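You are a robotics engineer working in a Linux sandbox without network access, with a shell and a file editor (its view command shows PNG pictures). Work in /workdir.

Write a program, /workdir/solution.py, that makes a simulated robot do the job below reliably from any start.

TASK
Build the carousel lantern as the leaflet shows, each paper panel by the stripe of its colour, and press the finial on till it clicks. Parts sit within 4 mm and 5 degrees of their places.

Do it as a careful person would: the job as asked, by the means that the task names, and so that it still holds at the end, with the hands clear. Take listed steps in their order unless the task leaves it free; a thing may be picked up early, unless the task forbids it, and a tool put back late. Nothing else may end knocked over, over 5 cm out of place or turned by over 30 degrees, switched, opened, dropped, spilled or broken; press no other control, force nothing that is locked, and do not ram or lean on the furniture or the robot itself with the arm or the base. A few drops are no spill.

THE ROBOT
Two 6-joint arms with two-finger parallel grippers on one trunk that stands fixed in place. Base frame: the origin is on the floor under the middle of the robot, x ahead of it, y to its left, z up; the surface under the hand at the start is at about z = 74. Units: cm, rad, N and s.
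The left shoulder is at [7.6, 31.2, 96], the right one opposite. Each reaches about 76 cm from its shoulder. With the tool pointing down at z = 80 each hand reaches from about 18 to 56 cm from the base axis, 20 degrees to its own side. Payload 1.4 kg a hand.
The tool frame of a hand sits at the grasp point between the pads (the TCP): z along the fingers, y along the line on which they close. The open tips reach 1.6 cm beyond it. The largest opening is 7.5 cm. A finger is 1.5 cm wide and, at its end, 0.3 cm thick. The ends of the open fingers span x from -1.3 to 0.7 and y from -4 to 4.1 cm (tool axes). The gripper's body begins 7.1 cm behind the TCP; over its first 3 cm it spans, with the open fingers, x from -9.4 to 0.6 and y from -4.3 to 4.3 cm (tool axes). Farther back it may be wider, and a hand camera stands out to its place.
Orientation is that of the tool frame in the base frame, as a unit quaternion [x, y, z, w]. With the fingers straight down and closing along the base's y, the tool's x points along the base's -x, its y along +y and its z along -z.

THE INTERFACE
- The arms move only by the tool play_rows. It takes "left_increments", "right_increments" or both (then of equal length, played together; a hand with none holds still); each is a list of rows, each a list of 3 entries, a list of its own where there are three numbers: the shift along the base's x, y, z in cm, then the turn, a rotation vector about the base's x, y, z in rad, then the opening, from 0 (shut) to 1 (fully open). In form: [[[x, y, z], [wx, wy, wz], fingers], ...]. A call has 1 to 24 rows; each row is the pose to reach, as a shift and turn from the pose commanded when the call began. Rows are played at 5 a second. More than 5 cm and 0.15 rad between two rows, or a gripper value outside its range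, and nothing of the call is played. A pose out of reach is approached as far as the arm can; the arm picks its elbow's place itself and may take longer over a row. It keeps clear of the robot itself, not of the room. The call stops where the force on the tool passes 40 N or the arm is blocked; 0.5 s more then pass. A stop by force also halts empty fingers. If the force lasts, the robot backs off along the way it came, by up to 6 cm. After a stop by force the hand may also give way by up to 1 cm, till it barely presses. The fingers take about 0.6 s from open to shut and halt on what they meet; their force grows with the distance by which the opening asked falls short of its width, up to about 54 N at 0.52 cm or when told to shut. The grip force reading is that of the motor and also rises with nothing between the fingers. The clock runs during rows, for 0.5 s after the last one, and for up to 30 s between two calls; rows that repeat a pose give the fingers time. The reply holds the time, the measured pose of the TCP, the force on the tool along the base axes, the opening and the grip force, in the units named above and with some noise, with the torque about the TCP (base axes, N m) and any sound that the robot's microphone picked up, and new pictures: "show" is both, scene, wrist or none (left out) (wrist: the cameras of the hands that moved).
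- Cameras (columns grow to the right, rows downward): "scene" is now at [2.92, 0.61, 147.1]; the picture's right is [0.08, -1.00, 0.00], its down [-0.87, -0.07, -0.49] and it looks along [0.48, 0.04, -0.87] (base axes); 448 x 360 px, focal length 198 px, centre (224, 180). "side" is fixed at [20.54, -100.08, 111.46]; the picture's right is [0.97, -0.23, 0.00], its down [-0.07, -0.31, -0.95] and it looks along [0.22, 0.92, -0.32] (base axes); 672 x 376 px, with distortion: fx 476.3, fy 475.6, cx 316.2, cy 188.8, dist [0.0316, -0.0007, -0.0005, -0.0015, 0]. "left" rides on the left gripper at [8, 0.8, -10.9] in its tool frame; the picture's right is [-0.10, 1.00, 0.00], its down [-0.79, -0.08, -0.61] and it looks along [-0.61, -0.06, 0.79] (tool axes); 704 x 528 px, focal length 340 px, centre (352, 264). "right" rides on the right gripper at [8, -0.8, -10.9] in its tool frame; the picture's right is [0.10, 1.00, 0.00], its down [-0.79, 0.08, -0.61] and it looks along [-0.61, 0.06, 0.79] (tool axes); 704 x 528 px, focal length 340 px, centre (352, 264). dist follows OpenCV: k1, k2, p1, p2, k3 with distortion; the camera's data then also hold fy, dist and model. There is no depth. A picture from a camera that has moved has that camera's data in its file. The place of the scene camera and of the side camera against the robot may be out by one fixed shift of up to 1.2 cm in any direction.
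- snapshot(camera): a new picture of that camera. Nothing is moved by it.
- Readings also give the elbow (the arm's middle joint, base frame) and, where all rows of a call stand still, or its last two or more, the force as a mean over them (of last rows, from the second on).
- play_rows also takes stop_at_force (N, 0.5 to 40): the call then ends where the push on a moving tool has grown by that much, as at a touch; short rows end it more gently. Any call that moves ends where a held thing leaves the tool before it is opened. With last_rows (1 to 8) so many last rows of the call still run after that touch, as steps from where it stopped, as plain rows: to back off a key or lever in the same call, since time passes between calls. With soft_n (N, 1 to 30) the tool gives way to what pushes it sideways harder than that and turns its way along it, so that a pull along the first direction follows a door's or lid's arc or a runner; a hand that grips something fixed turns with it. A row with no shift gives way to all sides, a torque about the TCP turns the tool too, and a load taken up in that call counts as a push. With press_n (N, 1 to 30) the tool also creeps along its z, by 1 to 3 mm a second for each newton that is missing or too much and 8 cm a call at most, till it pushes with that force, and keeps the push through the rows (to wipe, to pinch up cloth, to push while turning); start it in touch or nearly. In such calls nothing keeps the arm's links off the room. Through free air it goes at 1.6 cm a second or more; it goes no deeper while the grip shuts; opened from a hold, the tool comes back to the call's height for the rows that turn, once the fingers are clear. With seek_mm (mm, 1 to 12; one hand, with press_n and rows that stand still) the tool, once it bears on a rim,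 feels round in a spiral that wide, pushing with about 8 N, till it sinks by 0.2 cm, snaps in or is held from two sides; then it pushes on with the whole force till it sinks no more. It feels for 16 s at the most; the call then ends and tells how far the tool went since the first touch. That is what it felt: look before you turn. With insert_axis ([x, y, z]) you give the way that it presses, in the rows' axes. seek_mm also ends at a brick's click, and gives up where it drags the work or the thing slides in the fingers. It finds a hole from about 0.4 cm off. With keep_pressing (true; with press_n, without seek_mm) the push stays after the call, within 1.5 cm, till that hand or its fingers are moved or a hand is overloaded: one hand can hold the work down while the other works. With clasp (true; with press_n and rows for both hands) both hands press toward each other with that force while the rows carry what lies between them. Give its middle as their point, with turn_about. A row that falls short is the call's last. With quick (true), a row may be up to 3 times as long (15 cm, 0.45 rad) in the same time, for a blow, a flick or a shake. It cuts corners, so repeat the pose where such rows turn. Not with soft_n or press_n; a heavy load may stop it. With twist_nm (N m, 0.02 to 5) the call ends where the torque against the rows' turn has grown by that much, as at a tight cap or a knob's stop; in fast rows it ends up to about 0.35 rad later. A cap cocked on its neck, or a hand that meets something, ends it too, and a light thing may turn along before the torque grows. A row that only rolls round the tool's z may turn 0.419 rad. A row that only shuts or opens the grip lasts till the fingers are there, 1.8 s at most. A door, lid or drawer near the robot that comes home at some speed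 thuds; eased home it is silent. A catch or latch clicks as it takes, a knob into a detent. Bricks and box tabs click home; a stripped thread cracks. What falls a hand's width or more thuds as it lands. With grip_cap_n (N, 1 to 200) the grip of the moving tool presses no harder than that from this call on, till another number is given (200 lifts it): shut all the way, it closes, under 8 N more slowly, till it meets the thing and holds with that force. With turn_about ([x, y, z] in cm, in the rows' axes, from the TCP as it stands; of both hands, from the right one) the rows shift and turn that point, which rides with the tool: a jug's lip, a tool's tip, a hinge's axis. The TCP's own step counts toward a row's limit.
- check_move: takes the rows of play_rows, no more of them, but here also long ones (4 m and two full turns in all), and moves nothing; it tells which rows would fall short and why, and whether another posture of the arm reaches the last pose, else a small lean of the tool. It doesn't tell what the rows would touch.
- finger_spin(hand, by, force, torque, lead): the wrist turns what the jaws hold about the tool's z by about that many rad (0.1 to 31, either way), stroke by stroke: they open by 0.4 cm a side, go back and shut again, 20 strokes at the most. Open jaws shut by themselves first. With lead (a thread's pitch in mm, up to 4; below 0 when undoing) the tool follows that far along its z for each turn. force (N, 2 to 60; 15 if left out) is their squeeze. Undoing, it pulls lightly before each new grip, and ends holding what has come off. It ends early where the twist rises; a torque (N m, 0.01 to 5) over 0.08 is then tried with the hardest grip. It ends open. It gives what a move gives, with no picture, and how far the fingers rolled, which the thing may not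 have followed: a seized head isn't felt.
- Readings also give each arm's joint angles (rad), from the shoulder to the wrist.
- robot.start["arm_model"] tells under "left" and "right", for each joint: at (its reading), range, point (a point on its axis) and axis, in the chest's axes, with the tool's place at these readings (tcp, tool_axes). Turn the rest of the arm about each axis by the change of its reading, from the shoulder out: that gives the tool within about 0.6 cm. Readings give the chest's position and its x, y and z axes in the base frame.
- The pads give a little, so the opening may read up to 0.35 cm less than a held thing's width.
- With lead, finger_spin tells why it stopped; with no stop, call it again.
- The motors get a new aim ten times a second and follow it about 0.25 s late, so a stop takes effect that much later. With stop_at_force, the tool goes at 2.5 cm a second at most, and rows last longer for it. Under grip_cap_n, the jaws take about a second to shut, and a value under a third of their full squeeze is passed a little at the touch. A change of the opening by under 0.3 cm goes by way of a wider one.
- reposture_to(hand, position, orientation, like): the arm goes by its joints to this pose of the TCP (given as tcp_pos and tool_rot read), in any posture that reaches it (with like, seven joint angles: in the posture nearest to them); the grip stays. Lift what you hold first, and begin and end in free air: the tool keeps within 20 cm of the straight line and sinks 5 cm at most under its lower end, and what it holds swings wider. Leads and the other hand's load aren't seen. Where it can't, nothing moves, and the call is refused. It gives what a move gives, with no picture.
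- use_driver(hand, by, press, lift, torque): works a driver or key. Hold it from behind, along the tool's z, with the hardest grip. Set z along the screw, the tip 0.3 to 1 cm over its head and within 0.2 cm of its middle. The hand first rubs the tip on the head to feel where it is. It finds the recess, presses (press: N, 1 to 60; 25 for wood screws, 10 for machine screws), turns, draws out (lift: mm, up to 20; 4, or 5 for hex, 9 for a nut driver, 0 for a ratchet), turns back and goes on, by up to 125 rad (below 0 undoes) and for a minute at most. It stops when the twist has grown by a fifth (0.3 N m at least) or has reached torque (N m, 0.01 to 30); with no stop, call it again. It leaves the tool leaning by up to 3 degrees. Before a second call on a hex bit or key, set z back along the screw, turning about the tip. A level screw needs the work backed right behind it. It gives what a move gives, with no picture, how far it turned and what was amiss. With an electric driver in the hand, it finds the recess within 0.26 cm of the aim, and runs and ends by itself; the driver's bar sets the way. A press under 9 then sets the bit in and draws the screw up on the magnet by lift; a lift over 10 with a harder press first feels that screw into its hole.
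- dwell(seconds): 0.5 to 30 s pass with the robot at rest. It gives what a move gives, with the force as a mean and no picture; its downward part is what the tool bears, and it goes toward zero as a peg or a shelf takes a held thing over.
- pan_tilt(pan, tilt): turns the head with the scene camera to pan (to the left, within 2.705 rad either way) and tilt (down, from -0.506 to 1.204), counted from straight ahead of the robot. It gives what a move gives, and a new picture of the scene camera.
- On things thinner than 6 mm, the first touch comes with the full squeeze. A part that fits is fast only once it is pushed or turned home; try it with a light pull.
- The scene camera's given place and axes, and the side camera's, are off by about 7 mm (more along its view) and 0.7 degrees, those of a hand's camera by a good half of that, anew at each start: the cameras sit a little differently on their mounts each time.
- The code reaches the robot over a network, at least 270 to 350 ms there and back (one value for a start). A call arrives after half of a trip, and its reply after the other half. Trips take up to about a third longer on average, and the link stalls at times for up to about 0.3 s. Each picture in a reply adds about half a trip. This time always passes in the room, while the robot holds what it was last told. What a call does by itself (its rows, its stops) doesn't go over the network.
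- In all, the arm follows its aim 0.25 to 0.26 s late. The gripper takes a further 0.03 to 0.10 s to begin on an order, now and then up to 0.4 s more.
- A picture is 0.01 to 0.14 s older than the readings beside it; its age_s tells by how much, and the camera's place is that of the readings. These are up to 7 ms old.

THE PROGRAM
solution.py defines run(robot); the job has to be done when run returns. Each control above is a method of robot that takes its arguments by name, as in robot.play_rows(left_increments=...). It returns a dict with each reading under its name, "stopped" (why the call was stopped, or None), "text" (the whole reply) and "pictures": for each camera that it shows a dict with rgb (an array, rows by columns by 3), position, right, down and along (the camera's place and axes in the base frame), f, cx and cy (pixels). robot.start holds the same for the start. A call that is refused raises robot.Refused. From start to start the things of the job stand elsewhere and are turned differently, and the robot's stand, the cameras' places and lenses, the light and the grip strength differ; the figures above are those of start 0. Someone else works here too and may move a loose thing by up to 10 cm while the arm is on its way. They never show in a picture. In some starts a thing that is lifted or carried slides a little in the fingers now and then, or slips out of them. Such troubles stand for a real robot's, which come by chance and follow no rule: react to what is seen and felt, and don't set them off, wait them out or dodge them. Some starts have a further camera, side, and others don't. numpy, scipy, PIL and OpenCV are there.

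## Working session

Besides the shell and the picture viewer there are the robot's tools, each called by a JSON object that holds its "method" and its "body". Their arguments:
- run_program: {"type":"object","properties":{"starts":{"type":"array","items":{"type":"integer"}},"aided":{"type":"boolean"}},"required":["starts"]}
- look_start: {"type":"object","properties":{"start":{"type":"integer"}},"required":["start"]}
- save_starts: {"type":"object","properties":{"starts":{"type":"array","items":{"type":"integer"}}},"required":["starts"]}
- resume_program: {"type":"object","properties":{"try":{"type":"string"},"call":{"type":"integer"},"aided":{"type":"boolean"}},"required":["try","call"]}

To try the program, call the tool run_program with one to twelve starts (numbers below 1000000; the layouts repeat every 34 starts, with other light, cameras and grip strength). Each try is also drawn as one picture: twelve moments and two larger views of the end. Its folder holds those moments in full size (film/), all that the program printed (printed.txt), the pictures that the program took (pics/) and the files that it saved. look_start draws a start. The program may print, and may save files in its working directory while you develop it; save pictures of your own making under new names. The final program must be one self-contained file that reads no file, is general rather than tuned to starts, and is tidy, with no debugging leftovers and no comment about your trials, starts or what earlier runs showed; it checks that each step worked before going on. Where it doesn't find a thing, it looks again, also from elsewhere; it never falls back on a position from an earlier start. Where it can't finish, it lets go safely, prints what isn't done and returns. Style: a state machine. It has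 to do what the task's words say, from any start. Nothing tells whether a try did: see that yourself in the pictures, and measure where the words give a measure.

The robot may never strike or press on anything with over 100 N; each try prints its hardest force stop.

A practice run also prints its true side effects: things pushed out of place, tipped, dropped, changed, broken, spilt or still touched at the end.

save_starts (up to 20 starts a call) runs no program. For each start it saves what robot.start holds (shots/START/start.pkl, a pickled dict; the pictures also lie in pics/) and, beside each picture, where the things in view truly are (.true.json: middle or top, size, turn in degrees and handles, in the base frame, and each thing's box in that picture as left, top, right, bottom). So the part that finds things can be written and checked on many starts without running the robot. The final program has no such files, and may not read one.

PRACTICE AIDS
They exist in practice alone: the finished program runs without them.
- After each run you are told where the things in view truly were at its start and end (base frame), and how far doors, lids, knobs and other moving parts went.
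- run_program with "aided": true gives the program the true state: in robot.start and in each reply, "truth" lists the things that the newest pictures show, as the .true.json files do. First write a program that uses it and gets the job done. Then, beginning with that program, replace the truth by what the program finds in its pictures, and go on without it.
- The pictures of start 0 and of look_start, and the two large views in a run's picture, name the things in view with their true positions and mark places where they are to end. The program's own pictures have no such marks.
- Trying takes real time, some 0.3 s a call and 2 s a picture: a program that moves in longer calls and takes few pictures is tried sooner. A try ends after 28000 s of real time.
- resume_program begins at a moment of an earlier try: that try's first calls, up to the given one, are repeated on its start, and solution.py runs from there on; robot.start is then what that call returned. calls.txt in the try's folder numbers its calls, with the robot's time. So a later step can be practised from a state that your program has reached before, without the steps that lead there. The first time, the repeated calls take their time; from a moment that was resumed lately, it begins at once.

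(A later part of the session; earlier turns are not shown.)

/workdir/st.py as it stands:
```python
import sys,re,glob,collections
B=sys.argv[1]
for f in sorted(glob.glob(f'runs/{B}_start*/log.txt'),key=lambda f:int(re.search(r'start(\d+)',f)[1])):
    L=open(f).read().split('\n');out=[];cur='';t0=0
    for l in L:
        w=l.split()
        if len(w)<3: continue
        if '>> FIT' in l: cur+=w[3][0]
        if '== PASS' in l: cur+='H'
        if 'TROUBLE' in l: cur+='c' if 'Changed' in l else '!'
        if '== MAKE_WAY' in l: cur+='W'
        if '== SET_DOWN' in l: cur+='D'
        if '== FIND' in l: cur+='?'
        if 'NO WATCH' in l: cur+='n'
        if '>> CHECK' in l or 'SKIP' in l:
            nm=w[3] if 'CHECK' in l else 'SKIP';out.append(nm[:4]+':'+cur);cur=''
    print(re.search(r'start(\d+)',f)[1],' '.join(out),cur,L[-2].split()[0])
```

{"method": "run_program", "body": {"starts": [110,113,122,125,126,128,129,130,131,132,133,134]}}

```text
start 110: the program ran to its end; ended at 1509 s after 916 calls; force stops 0; side effects: none; picture: runs/020_start110/film.png
truly, at the start (base frame, cm): lantern base middle [52.5, -10.5, 75.4], turned -88.0 degrees; grooved post middle [42.8, 15.5, 83.0], turned -90.0 degrees; grooved post middle [48.6, 15.5, 83.0], turned -90.0 degrees; grooved post middle [54.4, 15.5, 83.0], turned -90.0 degrees; grooved post middle [60.2, 15.5, 83.0], turned -90.0 degrees; green paper panel middle [43.0, 28.0, 81.2], turned -90.0 degrees; red paper panel middle [48.8, 28.0, 81.2], turned -90.0 degrees; blue paper panel middle [54.6, 28.0, 81.2], turned -90.0 degrees; yellow paper panel middle [60.4, 28.0, 81.2], turned -90.0 degrees; tea light middle [44.4, 42.9, 74.9], turned 114.0 degrees; tea light middle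 [33.9, -2.9, 74.9], turned 118.0 degrees; bamboo spindle middle [60.2, 8.0, 80.4], turned -90.0 degrees; carp carousel middle [49.6, -34.4, 77.6], turned -29.0 degrees; top frame middle [52.9, -54.7, 76.6], turned 27.0 degrees; lotus finial middle [37.9, -18.2, 76.0], turned -40.0 degrees; bamboo board middle [51.5, 19.5, 75.6], turned -90.0 degrees
truly, at the end (base frame, cm): lantern base middle [46.6, -11.2, 75.4], turned -93.0 degrees; grooved post middle [53.3, -18.6, 83.0], turned 87.0 degrees; grooved post middle [53.9, -4.6, 83.0], turned 177.0 degrees; grooved post middle [39.2, -17.9, 83.0], turned -3.0 degrees; grooved post middle [39.9, -3.9, 83.0], turned -93.0 degrees; green paper panel middle [53.6, -11.6, 83.2], turned -93.0 degrees; red paper panel middle [39.6, -10.9, 83.2], turned -93.0 degrees; blue paper panel middle [46.9, -4.2, 83.2], turned -3.0 degrees; yellow paper panel middle [46.3, -18.3, 83.2], turned -3.0 degrees; tea light middle [46.8, -7.7, 77.1], turned 53.0 degrees; tea light middle [46.5, -14.8, 77.1], turned 149.0 degrees; bamboo spindle middle [46.6, -11.2, 80.4], turned -164.0 degrees; carp carousel middle [46.6, -11.2, 85.3], turned -31.0 degrees; top frame middle [46.6, -11.3, 90.7], turned 87.0 degrees; lotus finial middle [46.6, -11.3, 92.7], turned -25.0 degrees; bamboo board middle [51.5, -43.5, 77.3], turned -90.0 degrees
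The lantern is built and the finial has clicked.

start 113: the program ran to its end; ended at 1333 s after 782 calls; force stops 0; side effects: none; picture: runs/020_start113/film.png
truly, at the start (base frame, cm): lantern base middle [43.1, -10.2, 75.4], turned -99.0 degrees; grooved post middle [32.8, 15.5, 83.0], turned -90.0 degrees; grooved post middle [38.6, 15.5, 83.0], turned -90.0 degrees; grooved post middle [44.4, 15.5, 83.0], turned -90.0 degrees; grooved post middle [50.2, 15.5, 83.0], turned -90.0 degrees; green paper panel middle [33.0, 28.0, 81.2], turned -90.0 degrees; red paper panel middle [38.8, 28.0, 81.2], turned -90.0 degrees; blue paper panel middle [44.6, 28.0, 81.2], turned -90.0 degrees; yellow paper panel middle [50.4, 28.0, 81.2], turned -90.0 degrees; tea light middle [28.2, 15.5, 75.4], turned 176.0 degrees; tea light middle [56.6, 20.4, 74.9], turned -56.0 degrees; bamboo spindle middle [50.2, 8.0, 80.4], turned -90.0 degrees; carp carousel middle [51.8, -34.0, 77.6], turned -95.0 degrees; top frame middle [36.2, -53.3, 76.6], turned 49.0 degrees; lotus finial middle [31.1, -34.3, 76.8], turned -18.0 degrees; bamboo board middle [41.5, 19.5, 75.6], turned -90.0 degrees
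truly, at the end (base frame, cm): lantern base middle [43.1, -10.2, 75.4], turned -99.0 degrees; grooved post middle [48.9, -18.2, 83.0], turned 81.0 degrees; grooved post middle [51.2, -4.4, 83.1], turned 171.0 degrees; grooved post middle [35.1, -16.0, 83.1], turned -9.0 degrees; grooved post middle [37.3, -2.2, 83.0], turned -99.0 degrees; green paper panel middle [50.1, -11.3, 83.2], turned -99.0 degrees; red paper panel middle [36.2, -9.1, 83.2], turned -99.0 degrees; blue paper panel middle [44.3, -3.3, 83.2], turned -9.0 degrees; yellow paper panel middle [42.0, -17.1, 83.2], turned -9.0 degrees; tea light middle [42.4, -13.8, 77.1], turned -21.0 degrees; tea light middle [43.7, -6.7, 77.1], turned -62.0 degrees; bamboo spindle middle [43.1, -10.2, 80.4], turned -174.0 degrees; carp carousel middle [43.1, -10.2, 85.3], turned -105.0 degrees; top frame middle [43.2, -10.2, 90.7], turned 171.0 degrees; lotus finial middle [43.2, -10.2, 92.7], turned -20.0 degrees; bamboo board middle [40.4, -41.9, 77.3], turned -95.0 degrees
The lantern is built and the finial has clicked.

start 122: the program ran to its end; ended at 1184 s after 725 calls; force stops 0; side effects: none; picture: runs/020_start122/film.png
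truly, at the start (base frame, cm): lantern base middle [44.0, -14.1, 75.4], turned -94.0 degrees; grooved post middle [32.8, 15.5, 83.0], turned -90.0 degrees; grooved post middle [38.6, 15.5, 83.0], turned -90.0 degrees; grooved post middle [44.4, 15.5, 83.0], turned -90.0 degrees; grooved post middle [50.2, 15.5, 83.0], turned -90.0 degrees; green paper panel middle [33.0, 28.0, 81.2], turned -90.0 degrees; red paper panel middle [38.8, 28.0, 81.2], turned -90.0 degrees; blue paper panel middle [44.6, 28.0, 81.2], turned -90.0 degrees; yellow paper panel middle [50.4, 28.0, 81.2], turned -90.0 degrees; tea light middle [24.8, -18.5, 74.9], turned 158.0 degrees; tea light middle [25.2, 25.9, 74.9], turned 104.0 degrees; bamboo spindle middle [50.2, 8.0, 80.4], turned -90.0 degrees; carp carousel middle [46.0, -33.0, 79.9], turned -90.0 degrees; top frame middle [39.0, -53.8, 76.6], turned 47.0 degrees; lotus finial middle [25.0, -30.1, 76.0], turned 112.0 degrees; bamboo board middle [41.5, -43.5, 77.3], turned -90.0 degrees
truly, at the end (base frame, cm): lantern base middle [44.0, -14.1, 75.4], turned -94.0 degrees; grooved post middle [50.5, -21.6, 83.0], turned 86.0 degrees; grooved post middle [51.5, -7.7, 83.1], turned 176.0 degrees; grooved post middle [36.5, -20.6, 83.1], turned -4.0 degrees; grooved post middle [37.5, -6.6, 83.0], turned -94.0 degrees; green paper panel middle [51.0, -14.7, 83.2], turned -94.0 degrees; red paper panel middle [37.0, -13.6, 83.2], turned -94.0 degrees; blue paper panel middle [44.5, -7.2, 83.2], turned -4.0 degrees; yellow paper panel middle [43.5, -21.1, 83.2], turned -4.0 degrees; tea light middle [43.6, -17.7, 77.1], turned 46.0 degrees; tea light middle [44.3, -10.7, 77.1], turned 164.0 degrees; bamboo spindle middle [44.0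, -14.1, 80.4], turned -19.0 degrees; carp carousel middle [44.0, -14.1, 85.3], turned -91.0 degrees; top frame middle [44.0, -14.2, 90.7], turned 86.0 degrees; lotus finial middle [44.0, -14.2, 92.7], turned 111.0 degrees; bamboo board middle [41.5, -43.5, 77.3], turned -90.0 degrees
The lantern is built and the finial has clicked.

start 125: the program ran to its end; ended at 1234 s after 737 calls; force stops 0; side effects: none; picture: runs/020_start125/film.png
truly, at the start (base frame, cm): lantern base middle [42.2, -0.2, 75.4], turned -81.0 degrees; grooved post middle [32.8, 25.5, 83.0], turned -90.0 degrees; grooved post middle [38.6, 25.5, 83.0], turned -90.0 degrees; grooved post middle [44.4, 25.5, 83.0], turned -90.0 degrees; grooved post middle [50.2, 25.5, 83.0], turned -90.0 degrees; green paper panel middle [33.0, 38.0, 81.2], turned -90.0 degrees; red paper panel middle [38.8, 38.0, 81.2], turned -90.0 degrees; blue paper panel middle [44.6, 38.0, 81.2], turned -90.0 degrees; yellow paper panel middle [50.4, 38.0, 81.2], turned -90.0 degrees; tea light middle [24.2, -12.3, 74.9], turned -176.0 degrees; tea light middle [25.8, 20.9, 74.9], turned -111.0 degrees; bamboo spindle middle [50.2, 18.0, 80.4], turned -90.0 degrees; carp carousel middle [43.8, -23.4, 79.9], turned -85.0 degrees; top frame middle [41.3, -46.4, 76.5], turned -118.0 degrees; lotus finial middle [29.6, -13.1, 75.4], turned -9.0 degrees; bamboo board middle [41.5, 29.5, 75.6], turned -90.0 degrees
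truly, at the end (base frame, cm): lantern base middle [42.2, -0.2, 75.4], turned -81.0 degrees; grooved post middle [50.1, -6.1, 83.0], turned 99.0 degrees; grooved post middle [48.0, 7.8, 83.0], turned -171.0 degrees; grooved post middle [36.3, -8.2, 83.0], turned 9.0 degrees; grooved post middle [34.2, 5.7, 83.0], turned -81.0 degrees; green paper panel middle [49.1, 0.8, 83.2], turned 99.0 degrees; red paper panel middle [35.2, -1.3, 83.2], turned 99.0 degrees; blue paper panel middle [41.1, 6.7, 83.2], turned -171.0 degrees; yellow paper panel middle [43.2, -7.1, 83.2], turned -171.0 degrees; tea light middle [42.8, -3.7, 77.1], turned 137.0 degrees; tea light middle [41.6, 3.4, 77.1], turned -52.0 degrees; bamboo spindle middle [42.2, -0.2, 80.4], turned -170.0 degrees; carp carousel middle [42.2, -0.2, 85.3], turned -81.0 degrees; top frame middle [42.2, -0.2, 90.7], turned -171.0 degrees; lotus finial middle [42.2, -0.2, 92.7], turned -37.0 degrees; bamboo board middle [40.3, -34.2, 77.3], turned -85.0 degrees
The lantern is built and the finial has clicked.

start 126: the program ran to its end; ended at 1884 s after 1082 calls; force stops 0; side effects: none; picture: runs/020_start126/film.png
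truly, at the start (base frame, cm): lantern base middle [53.1, -16.9, 75.4], turned -106.0 degrees; grooved post middle [42.8, 10.5, 83.0], turned -90.0 degrees; grooved post middle [48.6, 10.5, 83.0], turned -90.0 degrees; grooved post middle [54.4, 10.5, 83.0], turned -90.0 degrees; grooved post middle [60.2, 10.5, 83.0], turned -90.0 degrees; green paper panel middle [43.0, 23.0, 81.2], turned -90.0 degrees; red paper panel middle [48.8, 23.0, 81.2], turned -90.0 degrees; blue paper panel middle [54.6, 23.0, 81.2], turned -90.0 degrees; yellow paper panel middle [60.4, 23.0, 81.2], turned -90.0 degrees; tea light middle [69.7, 19.7, 74.9], turned -95.0 degrees; tea light middle [46.1, 37.2, 74.9], turned 123.0 degrees; bamboo spindle middle [60.2, 3.0, 80.4], turned -90.0 degrees; carp carousel middle [47.0, -41.5, 77.6], turned -168.0 degrees; top frame middle [45.9, -62.3, 76.5], turned -144.0 degrees; lotus finial middle [37.8, -39.0, 76.8], turned -111.0 degrees; bamboo board middle [51.5, 14.5, 75.6], turned -90.0 degrees
truly, at the end (base frame, cm): lantern base middle [50.6, -17.4, 75.4], turned -106.0 degrees; grooved post middle [55.4, -26.1, 83.0], turned 74.0 degrees; grooved post middle [59.3, -12.6, 83.1], turned 164.0 degrees; grooved post middle [41.9, -22.2, 83.1], turned -16.0 degrees; grooved post middle [45.8, -8.7, 83.0], turned -106.0 degrees; green paper panel middle [57.4, -19.3, 83.2], turned -106.0 degrees; red paper panel middle [43.9, -15.5, 83.2], turned -106.0 degrees; blue paper panel middle [52.6, -10.7, 83.2], turned -16.0 degrees; yellow paper panel middle [48.7, -24.2, 83.2], turned 164.0 degrees; tea light middle [49.7, -20.9, 77.1], turned -92.0 degrees; bamboo spindle middle [50.6, -17.4, 80.4], turned -37.0 degrees; carp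 carousel middle [50.6, -17.3, 85.3], turned -152.0 degrees; top frame middle [50.6, -17.4, 90.7], turned -106.0 degrees; lotus finial middle [50.6, -17.4, 92.7], turned -38.0 degrees; bamboo board middle [50.1, -49.4, 77.3], turned -90.0 degrees
truly, parts that move: socket breaker turns from -28 (shut) to 28 (open) degrees: 28 at the start, 28 to 28 on the way, 28 at the end
The lantern is built and the finial has clicked.

start 128: the program ran to its end; ended at 1348 s after 824 calls; force stops 0; side effects: none; picture: runs/020_start128/film.png
truly, at the start (base frame, cm): lantern base middle [47.9, -4.3, 75.4], turned -93.0 degrees; grooved post middle [42.8, 25.5, 83.0], turned -90.0 degrees; grooved post middle [48.6, 25.5, 83.0], turned -90.0 degrees; grooved post middle [54.4, 25.5, 83.0], turned -90.0 degrees; grooved post middle [60.2, 25.5, 83.0], turned -90.0 degrees; green paper panel middle [43.0, 38.0, 81.2], turned -90.0 degrees; red paper panel middle [48.8, 38.0, 81.2], turned -90.0 degrees; blue paper panel middle [54.6, 38.0, 81.2], turned -90.0 degrees; yellow paper panel middle [60.4, 38.0, 81.2], turned -90.0 degrees; tea light middle [35.6, 13.2, 74.9], turned -127.0 degrees; tea light middle [71.0, 27.8, 74.9], turned -5.0 degrees; bamboo spindle middle [60.2, 18.0, 80.4], turned -90.0 degrees; carp carousel middle [54.0, -23.3, 79.9], turned -90.0 degrees; top frame middle [52.6, -46.7, 76.5], turned -40.0 degrees; lotus finial middle [43.4, -30.3, 76.8], turned -21.0 degrees; bamboo board middle [49.5, -33.8, 77.3], turned -90.0 degrees
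truly, at the end (base frame, cm): lantern base middle [47.1, -4.3, 75.4], turned -92.0 degrees; grooved post middle [53.8, -11.6, 83.0], turned 88.0 degrees; grooved post middle [54.4, 2.5, 83.1], turned 177.0 degrees; grooved post middle [39.8, -11.0, 83.1], turned -2.0 degrees; grooved post middle [40.4, 3.1, 83.0], turned -93.0 degrees; green paper panel middle [54.1, -4.5, 83.2], turned 87.0 degrees; red paper panel middle [40.1, -4.0, 83.2], turned 87.0 degrees; blue paper panel middle [47.4, 2.8, 83.2], turned 177.0 degrees; yellow paper panel middle [46.8, -11.3, 83.2], turned 178.0 degrees; tea light middle [47.3, -0.7, 77.1], turned 140.0 degrees; tea light middle [47.0, -7.9, 77.1], turned -126.0 degrees; bamboo spindle middle [47.1, -4.3, 80.4], turned 179.0 degrees; carp carousel middle [47.2, -4.3, 85.3], turned -61.0 degrees; top frame middle [47.1, -4.2, 90.7], turned -93.0 degrees; lotus finial middle [47.1, -4.2, 92.7], turned -24.0 degrees; bamboo board middle [49.2, 29.4, 75.6], turned -90.0 degrees
The lantern is built and the finial has clicked.

start 129: the program ran to its end; ended at 1265 s after 725 calls; force stops 0; side effects: none; picture: runs/020_start129/film.png
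truly, at the start (base frame, cm): lantern base middle [32.9, -10.4, 75.4], turned -178.0 degrees; grooved post middle [32.8, 15.5, 83.0], turned -90.0 degrees; grooved post middle [38.6, 15.5, 83.0], turned -90.0 degrees; grooved post middle [44.4, 15.5, 83.0], turned -90.0 degrees; grooved post middle [50.2, 15.5, 83.0], turned -90.0 degrees; green paper panel middle [33.0, 28.0, 81.2], turned -90.0 degrees; red paper panel middle [38.8, 28.0, 81.2], turned -90.0 degrees; blue paper panel middle [44.6, 28.0, 81.2], turned -90.0 degrees; yellow paper panel middle [50.4, 28.0, 81.2], turned -90.0 degrees; tea light middle [31.6, 40.4, 74.9], turned 127.0 degrees; tea light middle [59.6, 16.1, 74.9], turned 176.0 degrees; bamboo spindle middle [50.2, 8.0, 80.4], turned -90.0 degrees; carp carousel middle [41.2, -32.1, 77.8], turned 147.0 degrees; top frame middle [48.6, -55.3, 76.6], turned 174.0 degrees; lotus finial middle [26.0, -25.3, 76.0], turned -1.0 degrees; bamboo board middle [41.5, 19.5, 75.6], turned -90.0 degrees
truly, at the end (base frame, cm): lantern base middle [32.9, -10.4, 75.4], turned -178.0 degrees; grooved post middle [40.2, -17.1, 83.0], turned 92.0 degrees; grooved post middle [39.6, -3.1, 83.1], turned -178.0 degrees; grooved post middle [26.2, -17.7, 83.1], turned 2.0 degrees; grooved post middle [25.6, -3.7, 83.0], turned -88.0 degrees; green paper panel middle [33.2, -17.4, 83.2], turned -178.0 degrees; red paper panel middle [32.7, -3.4, 83.2], turned 2.0 degrees; blue paper panel middle [39.9, -10.1, 83.2], turned -88.0 degrees; yellow paper panel middle [25.9, -10.6, 83.2], turned -88.0 degrees; tea light middle [29.3, -10.5, 77.1], turned 18.0 degrees; tea light middle [36.5, -10.4, 77.1], turned 136.0 degrees; bamboo spindle middle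 [32.9, -10.4, 80.4], turned -133.0 degrees; carp carousel middle [32.9, -10.4, 85.3], turned 88.0 degrees; top frame middle [33.0, -10.4, 90.7], turned -178.0 degrees; lotus finial middle [33.0, -10.4, 92.7], turned -167.0 degrees; bamboo board middle [42.8, -43.4, 77.3], turned -93.0 degrees
The lantern is built and the finial has clicked.

start 130: the program ran to its end; ended at 1809 s after 1060 calls; force stops 0; side effects: none; picture: runs/020_start130/film.png
truly, at the start (base frame, cm): lantern base middle [45.3, -12.2, 75.4], turned 92.0 degrees; grooved post middle [36.9, 16.4, 83.0], turned -93.0 degrees; grooved post middle [42.7, 16.1, 83.0], turned -93.0 degrees; grooved post middle [48.5, 15.7, 83.0], turned -93.0 degrees; grooved post middle [54.3, 15.4, 83.0], turned -93.0 degrees; green paper panel middle [37.8, 28.9, 81.2], turned -93.0 degrees; red paper panel middle [43.6, 28.5, 81.2], turned -93.0 degrees; blue paper panel middle [49.4, 28.2, 81.2], turned -93.0 degrees; yellow paper panel middle [55.1, 27.9, 81.2], turned -93.0 degrees; tea light middle [33.2, 27.4, 75.6], turned 6.0 degrees; tea light middle [30.1, -19.8, 74.9], turned -39.0 degrees; bamboo spindle middle [53.9, 7.9, 80.4], turned -93.0 degrees; carp carousel middle [47.3, -32.2, 79.9], turned -80.0 degrees; top frame middle [38.8, -52.2, 76.6], turned -163.0 degrees; lotus finial middle [31.9, -30.9, 76.8], turned -108.0 degrees; bamboo board middle [44.6, -43.3, 77.3], turned -80.0 degrees
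truly, at the end (base frame, cm): lantern base middle [43.5, -12.3, 75.4], turned 92.0 degrees; grooved post middle [50.8, -19.0, 83.0], turned 93.0 degrees; grooved post middle [50.2, -5.0, 83.1], turned -177.0 degrees; grooved post middle [36.7, -19.6, 83.1], turned 2.0 degrees; grooved post middle [36.2, -5.6, 83.0], turned -88.0 degrees; green paper panel middle [36.5, -12.6, 83.2], turned -88.0 degrees; red paper panel middle [50.5, -12.1, 83.2], turned -88.0 degrees; blue paper panel middle [43.8, -19.3, 83.2], turned -178.0 degrees; yellow paper panel middle [43.2, -5.4, 83.2], turned -178.0 degrees; tea light middle [43.4, -8.8, 77.1], turned 10.0 degrees; tea light middle [43.7, -15.8, 77.1], turned -94.0 degrees; bamboo spindle middle [43.5, -12.3, 80.4], turned -45.0 degrees; carp carousel middle [43.5, -12.3, 85.3], turned -141.0 degrees; top frame middle [43.4, -12.3, 90.7], turned 2.0 degrees; lotus finial middle [43.4, -12.3, 92.7], turned -132.0 degrees; bamboo board middle [44.6, -43.3, 77.3], turned -80.0 degrees
The lantern is built and the finial has clicked.

start 131: the program ran to its end; ended at 1417 s after 862 calls; force stops 0; side effects: none; picture: runs/020_start131/film.png
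truly, at the start (base frame, cm): lantern base middle [47.1, -15.8, 75.4], turned -96.0 degrees; grooved post middle [37.8, 10.5, 83.0], turned -90.0 degrees; grooved post middle [43.6, 10.5, 83.0], turned -90.0 degrees; grooved post middle [49.4, 10.5, 83.0], turned -90.0 degrees; grooved post middle [55.2, 10.5, 83.0], turned -90.0 degrees; green paper panel middle [38.0, 23.0, 81.2], turned -90.0 degrees; red paper panel middle [43.8, 23.0, 81.2], turned -90.0 degrees; blue paper panel middle [49.6, 23.0, 81.2], turned -90.0 degrees; yellow paper panel middle [55.4, 23.0, 81.2], turned -90.0 degrees; tea light middle [62.0, 14.7, 74.9], turned -132.0 degrees; tea light middle [39.2, 2.0, 75.7], turned -150.0 degrees; bamboo spindle middle [55.2, 3.0, 80.4], turned -90.0 degrees; carp carousel middle [51.2, -38.4, 79.9], turned -86.0 degrees; top frame middle [50.3, -57.5, 76.6], turned 2.0 degrees; lotus finial middle [30.6, -22.6, 76.0], turned -7.0 degrees; bamboo board middle [47.5, -49.2, 77.3], turned -86.0 degrees
truly, at the end (base frame, cm): lantern base middle [45.5, -16.4, 75.4], turned -97.0 degrees; grooved post middle [51.6, -24.2, 83.0], turned 83.0 degrees; grooved post middle [53.4, -10.3, 83.1], turned 173.0 degrees; grooved post middle [37.7, -22.5, 83.1], turned -7.0 degrees; grooved post middle [39.4, -8.5, 83.0], turned -97.0 degrees; green paper panel middle [52.5, -17.2, 83.2], turned -97.0 degrees; red paper panel middle [38.6, -15.4, 83.2], turned -97.0 degrees; blue paper panel middle [46.4, -9.4, 83.2], turned 173.0 degrees; yellow paper panel middle [44.7, -23.3, 83.2], turned 173.0 degrees; tea light middle [46.1, -12.9, 77.1], turned -115.0 degrees; tea light middle [45.1, -19.9, 77.1], turned -160.0 degrees; bamboo spindle middle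 [45.5, -16.4, 80.4], turned -20.0 degrees; carp carousel middle [45.5, -16.4, 85.3], turned -93.0 degrees; top frame middle [45.5, -16.4, 90.7], turned 83.0 degrees; lotus finial middle [45.5, -16.4, 92.7], turned -117.0 degrees; bamboo board middle [47.5, -49.2, 77.3], turned -86.0 degrees
The lantern is built and the finial has clicked.

start 132: the program ran to its end; ended at 2085 s after 1367 calls; force stops 0; side effects: none; picture: runs/020_start132/film.png
truly, at the start (base frame, cm): lantern base middle [54.8, -3.0, 75.4], turned -100.0 degrees; grooved post middle [42.8, 25.5, 83.0], turned -90.0 degrees; grooved post middle [48.6, 25.5, 83.0], turned -90.0 degrees; grooved post middle [54.4, 25.5, 83.0], turned -90.0 degrees; grooved post middle [60.2, 25.5, 83.0], turned -90.0 degrees; green paper panel middle [43.0, 38.0, 81.2], turned -90.0 degrees; red paper panel middle [48.8, 38.0, 81.2], turned -90.0 degrees; blue paper panel middle [54.6, 38.0, 81.2], turned -90.0 degrees; yellow paper panel middle [60.4, 38.0, 81.2], turned -90.0 degrees; tea light middle [35.6, -2.8, 74.9], turned -36.0 degrees; tea light middle [36.1, 18.2, 74.9], turned -57.0 degrees; bamboo spindle middle [60.2, 18.0, 80.4], turned -90.0 degrees; carp carousel middle [53.2, -24.4, 79.9], turned -96.0 degrees; top frame middle [43.7, -39.5, 76.6], turned 77.0 degrees; lotus finial middle [44.5, -19.2, 76.8], turned -55.0 degrees; bamboo board middle [47.7, -34.4, 77.3], turned -96.0 degrees
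truly, at the end (base frame, cm): lantern base middle [49.1, -4.6, 75.4], turned -104.0 degrees; grooved post middle [54.2, -13.1, 83.0], turned 76.0 degrees; grooved post middle [57.7, 0.5, 83.1], turned 165.0 degrees; grooved post middle [40.6, -9.7, 83.1], turned -14.0 degrees; grooved post middle [44.1, 3.9, 83.0], turned -104.0 degrees; green paper panel middle [55.9, -6.3, 83.2], turned 75.0 degrees; red paper panel middle [48.8, 38.4, 81.2], turned -91.0 degrees; blue paper panel middle [50.9, 2.2, 83.2], turned 166.0 degrees; yellow paper panel middle [47.5, -11.4, 83.2], turned 166.0 degrees; tea light middle [48.4, -8.2, 77.1], turned -49.0 degrees; tea light middle [50.0, -1.2, 77.1], turned -106.0 degrees; bamboo spindle middle [39.3, -8.2, 77.6], turned -55.0 degrees; carp carousel middle [49.0, -4.3, 79.6], turned -52.0 degrees; top frame middle [49.1, -4.6, 90.7], turned -14.0 degrees; lotus finial middle [49.1, -4.6, 92.7], turned -39.0 degrees; bamboo board middle [47.7, -34.4, 77.3], turned -96.0 degrees
Not done: carousel, red panel (the red panel sticks on its way down).

start 133: the program ran to its end; ended at 1310 s after 802 calls; force stops 0; side effects: none; picture: runs/020_start133/film.png
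truly, at the start (base frame, cm): lantern base middle [49.4, -6.7, 75.4], turned 88.0 degrees; grooved post middle [37.8, 20.5, 83.0], turned -90.0 degrees; grooved post middle [43.6, 20.5, 83.0], turned -90.0 degrees; grooved post middle [49.4, 20.5, 83.0], turned -90.0 degrees; grooved post middle [55.2, 20.5, 83.0], turned -90.0 degrees; green paper panel middle [38.0, 33.0, 81.2], turned -90.0 degrees; red paper panel middle [43.8, 33.0, 81.2], turned -90.0 degrees; blue paper panel middle [49.6, 33.0, 81.2], turned -90.0 degrees; yellow paper panel middle [55.4, 33.0, 81.2], turned -90.0 degrees; tea light middle [33.4, -1.8, 74.9], turned 6.0 degrees; tea light middle [30.1, 30.4, 74.9], turned -171.0 degrees; bamboo spindle middle [55.2, 13.0, 80.4], turned -90.0 degrees; carp carousel middle [51.6, -27.9, 79.9], turned -91.0 degrees; top frame middle [52.7, -51.2, 76.5], turned -92.0 degrees; lotus finial middle [31.2, -18.1, 76.0], turned -120.0 degrees; bamboo board middle [47.0, -38.3, 77.3], turned -91.0 degrees
truly, at the end (base frame, cm): lantern base middle [48.3, -6.8, 75.4], turned 88.0 degrees; grooved post middle [55.0, -14.1, 83.1], turned 88.0 degrees; grooved post middle [55.6, -0.1, 83.0], turned 178.0 degrees; grooved post middle [41.0, -13.6, 83.0], turned -2.0 degrees; grooved post middle [41.6, 0.4, 83.0], turned -93.0 degrees; green paper panel middle [41.3, -6.6, 83.2], turned 88.0 degrees; red paper panel middle [55.3, -7.1, 83.2], turned 88.0 degrees; blue paper panel middle [48.1, -13.8, 83.2], turned -2.0 degrees; yellow paper panel middle [48.6, 0.2, 83.2], turned 178.0 degrees; tea light middle [48.3, -10.4, 77.1], turned 44.0 degrees; tea light middle [48.6, -3.2, 77.1], turned -164.0 degrees; bamboo spindle middle [48.3, -6.8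, 80.4], turned -167.0 degrees; carp carousel middle [48.3, -6.7, 85.3], turned -94.0 degrees; top frame middle [48.3, -6.9, 90.7], turned -2.0 degrees; lotus finial middle [48.3, -6.9, 92.7], turned 166.0 degrees; bamboo board middle [47.0, -38.3, 77.3], turned -91.0 degrees
The lantern is built and the finial has clicked.

start 134: the program ran to its end; ended at 1346 s after 792 calls; force stops 0; side effects: none; picture: runs/020_start134/film.png
truly, at the start (base frame, cm): lantern base middle [42.4, -10.1, 75.4], turned -88.0 degrees; grooved post middle [32.8, 15.5, 83.0], turned -90.0 degrees; grooved post middle [38.6, 15.5, 83.0], turned -90.0 degrees; grooved post middle [44.4, 15.5, 83.0], turned -90.0 degrees; grooved post middle [50.2, 15.5, 83.0], turned -90.0 degrees; green paper panel middle [33.0, 28.0, 81.2], turned -90.0 degrees; red paper panel middle [38.8, 28.0, 81.2], turned -90.0 degrees; blue paper panel middle [44.6, 28.0, 81.2], turned -90.0 degrees; yellow paper panel middle [50.4, 28.0, 81.2], turned -90.0 degrees; tea light middle [36.8, 8.7, 75.7], turned -102.0 degrees; tea light middle [25.4, 27.7, 74.9], turned 55.0 degrees; bamboo spindle middle [50.2, 8.0, 80.4], turned -90.0 degrees; carp carousel middle [42.8, -31.3, 77.6], turned 136.0 degrees; top frame middle [39.1, -51.1, 76.6], turned 145.0 degrees; lotus finial middle [25.5, -21.3, 76.0], turned 80.0 degrees; bamboo board middle [42.9, -42.4, 77.3], turned -93.0 degrees
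truly, at the end (base frame, cm): lantern base middle [42.4, -10.1, 75.4], turned -88.0 degrees; grooved post middle [49.7, -16.9, 83.1], turned 92.0 degrees; grooved post middle [49.2, -2.9, 83.1], turned -178.0 degrees; grooved post middle [35.6, -17.3, 83.1], turned 2.0 degrees; grooved post middle [35.2, -3.3, 83.0], turned -88.0 degrees; green paper panel middle [49.4, -9.9, 83.2], turned -88.0 degrees; red paper panel middle [35.4, -10.3, 83.2], turned -88.0 degrees; blue paper panel middle [42.2, -3.1, 83.2], turned 2.0 degrees; yellow paper panel middle [42.7, -17.1, 83.2], turned -178.0 degrees; tea light middle [42.5, -13.7, 77.1], turned -150.0 degrees; tea light middle [42.2, -6.6, 77.1], turned -53.0 degrees; bamboo spindle middle [42.4, -10.1, 80.4], turned -178.0 degrees; carp carousel middle [42.4, -10.1, 85.3], turned 137.0 degrees; top frame middle [42.4, -10.1, 90.7], turned -178.0 degrees; lotus finial middle [42.4, -10.1, 92.7], turned 20.0 degrees; bamboo board middle [42.9, -42.4, 77.3], turned -93.0 degrees
The lantern is built and the finial has clicked.
```

```bash
cd /workdir && python st.py 020 2>&1 | cut -c1-260; grep -n "== \|TROUBLE\|dragged\|>> \|grip \|NOTE\|pick\|SKIP" runs/020_start132/log.txt | cut -c1-190 | sed -n '1,130p'
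```

```text
110 tea:?p tea:p spin:s caro:?p post:Hs post:s post:s post:s red:p blue:HHcp gree:W?W?p yell:W?Hp top:p fini:?p  1509
113 tea:???p tea:p spin:s caro:p post:Hs post:s post:s post:s gree:p red:p blue:p yell:Hprpsp top:p fini:p  1333
122 tea:!??p tea:p spin:s caro:p post:Hs post:s post:s post:s gree:p red:p blue:p yell:Hp top:p fini:p  1184
125 tea:??p tea:p spin:s caro:p post:Hs post:s post:s post:s gree:pr red:p blue:p yell:pr top:p fini:p  1234
126 tea:???p tea:W?p spin:s caro:?p post:Hs post:s post:s post:s gree:pr red:c?p blue:pr!Hprpsp!prps yell:cp top:p fini:p  1884
128 tea:???p tea:W?p spin:s caro:?p post:Hs post:s post:s post:s gree:Hp red:p blue:p yell:W?p top:p fini:p  1348
129 tea:???p tea:p spin:s caro:p post:s post:s post:s post:s gree:pr red:p blue:p yell:p top:p fini:p  1265
130 tea:??p tea:p spin:ccs caro:?p post:s post:s post:s post:s gree:p!prpsp red:!?!Hcp blue:pr yell:W?pr top:p fini:p  1809
131 tea:?p tea:W?p spin:s caro:?p post:s post:s post:s post:s gree:!?cHHp red:cp blue:c?cpr yell:cp top:p fini:p  1417
132 tea:??p tea:p spin:s caro:?p caro:!p caro:!p caro:!p caro:!p caro:!p caro:!p SKIP:! post:Hss post:s post:s post:s SKIP:p!p!p!p!p!p!p! blue:p gree:W?Hp yell:W?p top:p fini:p  2085
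133 tea:??p tea:p spin:s caro:?p post:Hs post:s post:s post:s gree:p red:Hp blue:Hp yell:p!p top:p fini:p  1310
134 tea:?p tea:p spin:s caro:p post:Hs post:s post:s post:s gree:p red:prpspr blue:p yell:W?p top:p fini:p  1346
1:   0 == SURVEY None cpu 0.72
111:  64 == CHOOSE None cpu 13.88
112:  64 == FIND tea light 1 cpu 13.88
140:  94 == CHOOSE tea light 1 cpu 17.42
141:  94 == FIND tea light 1 cpu 17.42
157: 102 == CHOOSE tea light 1 cpu 19.47
158: 102 pick tea light 1 1.41 right
159: 102 == TAKE tea light 1 cpu 24.19
169: 121 grip tea light 1 3.45 27.30
176: 124 == BRING tea light 1 cpu 24.68
192: 141 == FIT tea light 1 cpu 31.65
234: 165 >> FIT plain tea light 1 mm[0.4 0.5 -5.3] deg[-0.5 0.4 -0.3] [0.1 0.1]
235: 165 == SEAT tea light 1 cpu 40.79
242: 167 >> SEAT tea light 1 mm[1.0 0.8 0.5] deg[-0.0 -0.4 -0.0] 0.13 0.05 [ 8.1  5.9 -1.7]
243: 167 == RELEASE tea light 1 cpu 41.28
244: 174 == CHECK tea light 1 cpu 41.31
251: 174 >> CHECK tea light 1 True mm[0.6 0.7 0.4] deg[-0.2 -0.7 0.0]
252: 174 == CHOOSE tea light 1 cpu 41.67
253: 174 pick tea light 2 1.43 left
254: 174 == TAKE tea light 2 cpu 45.31
262: 190 grip tea light 2 3.46 25.70
269: 193 == BRING tea light 2 cpu 45.77
286: 219 == FIT tea light 2 cpu 54.48
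318: 240 >> FIT plain tea light 2 mm[1.7 0.4 -5.4] deg[-0.5 1.0 1.4] [0.2 0.1]
319: 240 == SEAT tea light 2 cpu 63.93
326: 243 >> SEAT tea light 2 mm[1.3 1.0 0.5] deg[0.2 -0.1 -0.6] 0.16 0.05 [ 8.9 -6.3 -0.4]
327: 243 == RELEASE tea light 2 cpu 64.25
328: 248 == CHECK tea light 2 cpu 64.27
335: 248 >> CHECK tea light 2 True mm[0.9 0.7 0.3] deg[0.3 -0.4 -0.0]
336: 248 == CHOOSE tea light 2 cpu 64.57
337: 248 pick spindle 0.96 left
338: 248 == TAKE spindle cpu 64.70
350: 262 grip spindle 1.43 55.00
357: 265 == BRING spindle cpu 66.03
372: 284 == FIT spindle cpu 76.06
396: 295 >> FIT stir spindle mm[-0.1 -0.2 -15.0] deg[-0.9 0.2 -0.2] [0.  0.5]
397: 295 == SEAT spindle cpu 77.28
403: 298 >> SEAT spindle mm[0.0 0.5 0.4] deg[-0.4 -0.1 -0.1] 0.04 0.04 [10.3 -3.1 -1.7]
404: 298 == RELEASE spindle cpu 77.66
405: 303 == CHECK spindle cpu 77.68
412: 303 >> CHECK spindle True mm[0.3 0.5 0.6] deg[0.0 -0.0 -0.0]
413: 303 == DRAW_NEAR spindle cpu 78.06
444: 330 grip spindle 1.45 54.60
450: 337 dragged base mm[73.6 12.1 -0.1] deg[0.0 0.0 0.0] [6.6 0.8 1.4]
453: 343 == CHOOSE spindle cpu 86.46
454: 343 == FIND carousel cpu 86.46
464: 350 == CHOOSE carousel cpu 87.59
465: 350 pick carousel 0.83 right
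466: 350 == TAKE carousel cpu 87.77
480: 364 grip carousel 1.25 55.30
487: 368 == BRING carousel cpu 88.59
505: 390 == FIT carousel cpu 97.85
523: 396 >> FIT plain carousel mm[1.2 0.7 -9.1] deg[0.3 1.5 0.0] [0.1 0.6]
524: 396 == SEAT carousel cpu 98.61
532: 399 >> SEAT carousel mm[2.3 0.1 -3.0] deg[0.1 0.1 -0.1] 0.23 -0.30 [9.3 5.  1.5]
533: 399 == RELEASE carousel cpu 99.01
534: 405 == CHECK carousel cpu 99.02
560: 416 >> CHECK carousel True mm[1.6 1.1 -56.1] deg[0.2 -0.1 -0.0]
561: 416 TROUBLE Trouble('the carousel does not sit right')
562: 416 == RECOVER carousel cpu 102.54
563: 416 == CHOOSE carousel cpu 102.55
564: 416 pick carousel 0.82 right
565: 416 == TAKE carousel cpu 102.84
576: 430 grip carousel 1.23 55.10
584: 436 == BRING carousel cpu 103.57
598: 450 == FIT carousel cpu 111.81
620: 460 >> FIT plain carousel mm[2.0 1.6 -5.7] deg[-0.7 0.7 -0.3] [0.3 0.9]
621: 460 == SEAT carousel cpu 112.91
627: 463 >> SEAT carousel mm[0.0 2.5 -2.2] deg[-0.1 0.1 0.1] 0.25 -0.22 [8.2 5.8 0.6]
628: 463 == RELEASE carousel cpu 113.21
629: 468 == CHECK carousel cpu 113.23
652: 485 >> CHECK carousel True mm[0.2 0.3 -56.1] deg[0.3 -0.1 -0.0]
653: 485 TROUBLE Trouble('the carousel does not sit right')
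654: 485 == RECOVER carousel cpu 116.45
655: 485 == CHOOSE carousel cpu 116.45
656: 485 pick carousel 0.82 right
657: 485 == TAKE carousel cpu 116.66
666: 495 grip carousel 1.23 54.80
674: 502 == BRING carousel cpu 117.42
690: 518 == FIT carousel cpu 126.57
718: 528 >> FIT plain carousel mm[1.7 0.0 -6.6] deg[0.1 0.8 -0.4] [0.2 0.8]
719: 528 == SEAT carousel cpu 128.13
727: 531 >> SEAT carousel mm[-0.4 -1.0 -3.6] deg[-0.1 0.2 0.3] 0.11 -0.36 [10.  5.  0.]
728: 531 == RELEASE carousel cpu 128.84
729: 537 == CHECK carousel cpu 128.86
755: 548 >> CHECK carousel True mm[1.7 -2.9 -44.3] deg[1.1 5.3 -0.0]
756: 548 TROUBLE Trouble('the carousel does not sit right')
757: 548 == RECOVER carousel cpu 132.80
758: 548 == CHOOSE carousel cpu 132.81
759: 548 pick carousel 1.15 left
760: 548 == TAKE carousel cpu 133.10
773: 565 grip carousel 1.23 54.70
781: 571 == BRING carousel cpu 134.18
795: 589 == FIT carousel cpu 145.41
811: 596 >> FIT plain carousel mm[0.8 0.1 -7.2] deg[0.4 0.8 -0.0] [0.1 0.8]
812: 596 == SEAT carousel cpu 146.29
819: 599 >> SEAT carousel mm[0.4 0.1 -4.5] deg[0.1 0.4 0.1] 0.03 -0.45 [ 8.3 -5.  -0.2]
820: 599 == RELEASE carousel cpu 146.62
821: 605 == CHECK carousel cpu 146.63
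843: 621 >> CHECK carousel True mm[9.5 -3.5 -45.0] deg[6.3 13.8 -0.0]
844: 621 TROUBLE Trouble('the carousel does not sit right')
845: 621 == RECOVER carousel cpu 149.44
846: 621 == CHOOSE carousel cpu 149.45
847: 621 pick carousel 1.66 right
848: 621 == TAKE carousel cpu 149.58
858: 634 grip carousel 1.26 55.10
866: 640 == BRING carousel cpu 150.36
880: 655 == FIT carousel cpu 156.82
914: 669 >> FIT plain carousel mm[1.0 -0.1 -5.5] deg[-0.7 0.4 0.7] [0.1 0.9]
915: 669 == SEAT carousel cpu 158.02
922: 672 >> SEAT carousel mm[0.2 0.5 -0.6] deg[0.4 0.1 -0.4] 0.06 -0.06 [ 0.7 -0.1  2.1]
923: 672 == RELEASE carousel cpu 158.37
924: 677 == CHECK carousel cpu 158.39
953: 688 >> CHECK carousel True mm[0.4 0.7 -56.2] deg[0.2 -0.1 0.0]
954: 688 TROUBLE Trouble('the carousel does not sit right')
955: 688 == RECOVER carousel cpu 160.94
956: 688 == CHOOSE carousel cpu 160.94
957: 688 pick carousel 0.84 right
958: 688 == TAKE carousel cpu 161.12
968: 699 grip carousel 1.23 55.00
976: 706 == BRING carousel cpu 161.67
992: 719 == FIT carousel cpu 167.84
1022: 730 >> FIT plain carousel mm[-1.5 -0.2 -10.6] deg[-0.1 1.7 0.1] [0.1 0.4]
1023: 730 == SEAT carousel cpu 168.89
1031: 733 >> SEAT carousel mm[0.6 -0.7 -1.7] deg[0.0 0.2 -0.1] 0.09 -0.17 [ 9.5  5.4 -0.7]
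1032: 733 == RELEASE carousel cpu 169.20
1033: 738 == CHECK carousel cpu 169.21
1059: 749 >> CHECK carousel True mm[3.4 -1.5 -44.5] deg[1.4 5.1 -0.0]
1060: 749 TROUBLE Trouble('the carousel does not sit right')
1061: 749 == RECOVER carousel cpu 171.44
```

```bash
cd /workdir && grep -n ">> CHECK tea\|TROUBLE\|dragged\|MAKE_WAY\|DRAW_NEAR" runs/020_start126/log.txt | cut -c1-170; echo; grep -n ">> CHECK tea\|TROUBLE\|dragged\|MAKE_WAY\|DRAW_NEAR" runs/020_start130/log.txt | cut -c1-170
```

```text
263: 242 >> CHECK tea light 1 True mm[1.4 0.1 0.2] deg[0.4 -0.0 -0.0]
266: 242 == MAKE_WAY tea light 2 cpu 70.69
302: 277 dragged rack mm[19.8 0.4 -0.0] deg[0.0 0.0 -2.2] [ 8.4 -4.8 -2.7]
305: 282 dragged rack mm[10.0 3.2 -0.0] deg[0.0 0.0 -5.2] [ 6.8 -2.7 -1.4]
308: 286 dragged rack mm[16.6 6.2 -0.0] deg[0.0 0.0 -9.7] [ 6.7 -2.7 -0.5]
395: 380 >> CHECK tea light 2 True mm[0.1 -1.3 0.6] deg[-0.3 -0.4 -0.0]
466: 451 == DRAW_NEAR spindle cpu 114.20
490: 479 dragged base mm[32.8 7.3 0.0] deg[-0.0 0.0 -0.7] [ 9.8 -0.4 -3.7]
1070:1005 TROUBLE Changed('the rack is not seen where it was')
1304:1220 TROUBLE Trouble('the blue panel sticks on its way down')
1574:1456 TROUBLE Trouble('the blue panel sticks on its way down')
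1809:1641 TROUBLE Changed('the yellow panel has slid in the fingers')
2074:1846 dragged rack mm[7.0 -13.5 -0.0] deg[-0.0 -0.0 -3.2] [-9.5 -0.5  2.7]
2077:1849 dragged rack mm[0.6 2.8 -0.0] deg[0.0 -0.0 -1.6] [-9.7 -1.   2.5]

309: 275 >> CHECK tea light 1 True mm[-0.5 -0.5 0.6] deg[0.0 -0.7 -0.0]
397: 358 >> CHECK tea light 2 True mm[0.3 -0.4 -0.0] deg[0.1 0.0 -0.0]
436: 407 TROUBLE Changed('the spindle has slid in the fingers')
452: 422 TROUBLE Changed('the spindle has slid in the fingers')
518: 464 == DRAW_NEAR spindle cpu 138.74
533: 485 dragged base mm[-19.9 -1.8 -0.0] deg[0.0 -0.0 0.1] [ 8.9 -0.3  0. ]
536: 490 dragged base mm[-7.1 -4.0 -0.0] deg[0.0 -0.0 0.9] [ 9.6 -0.1 -1.8]
539: 494 dragged base mm[-1.6 -5.0 0.0] deg[0.0 -0.0 0.7] [ 9.7  1.7 -2.2]
1041: 911 TROUBLE Trouble('the green panel sticks on its way down')
1339:1173 TROUBLE Trouble('the red panel is not seen where it was')
1365:1220 TROUBLE Trouble('the fingers do not get round the red panel')
1423:1294 TROUBLE Changed('the red panel has slid in the fingers')
1673:1505 == MAKE_WAY yellow panel cpu 291.41
1714:1531 dragged rack mm[9.1 -10.5 -0.0] deg[0.0 0.0 -1.9] [ 4.1 -3.5 -0.3]
1717:1534 dragged rack mm[0.9 0.7 -0.0] deg[0.0 0.0 -2.2] [ 3.9 -3.5  0.8]
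2049:1774 dragged rack mm[-5.1 9.4 -0.0] deg[-0.0 -0.0 -0.1] [-9.3  5.4  3.2]
2052:1777 dragged rack mm[0.4 0.0 -0.0] deg[-0.0 -0.0 -0.1] [-3.3  4.1  3.6]
```

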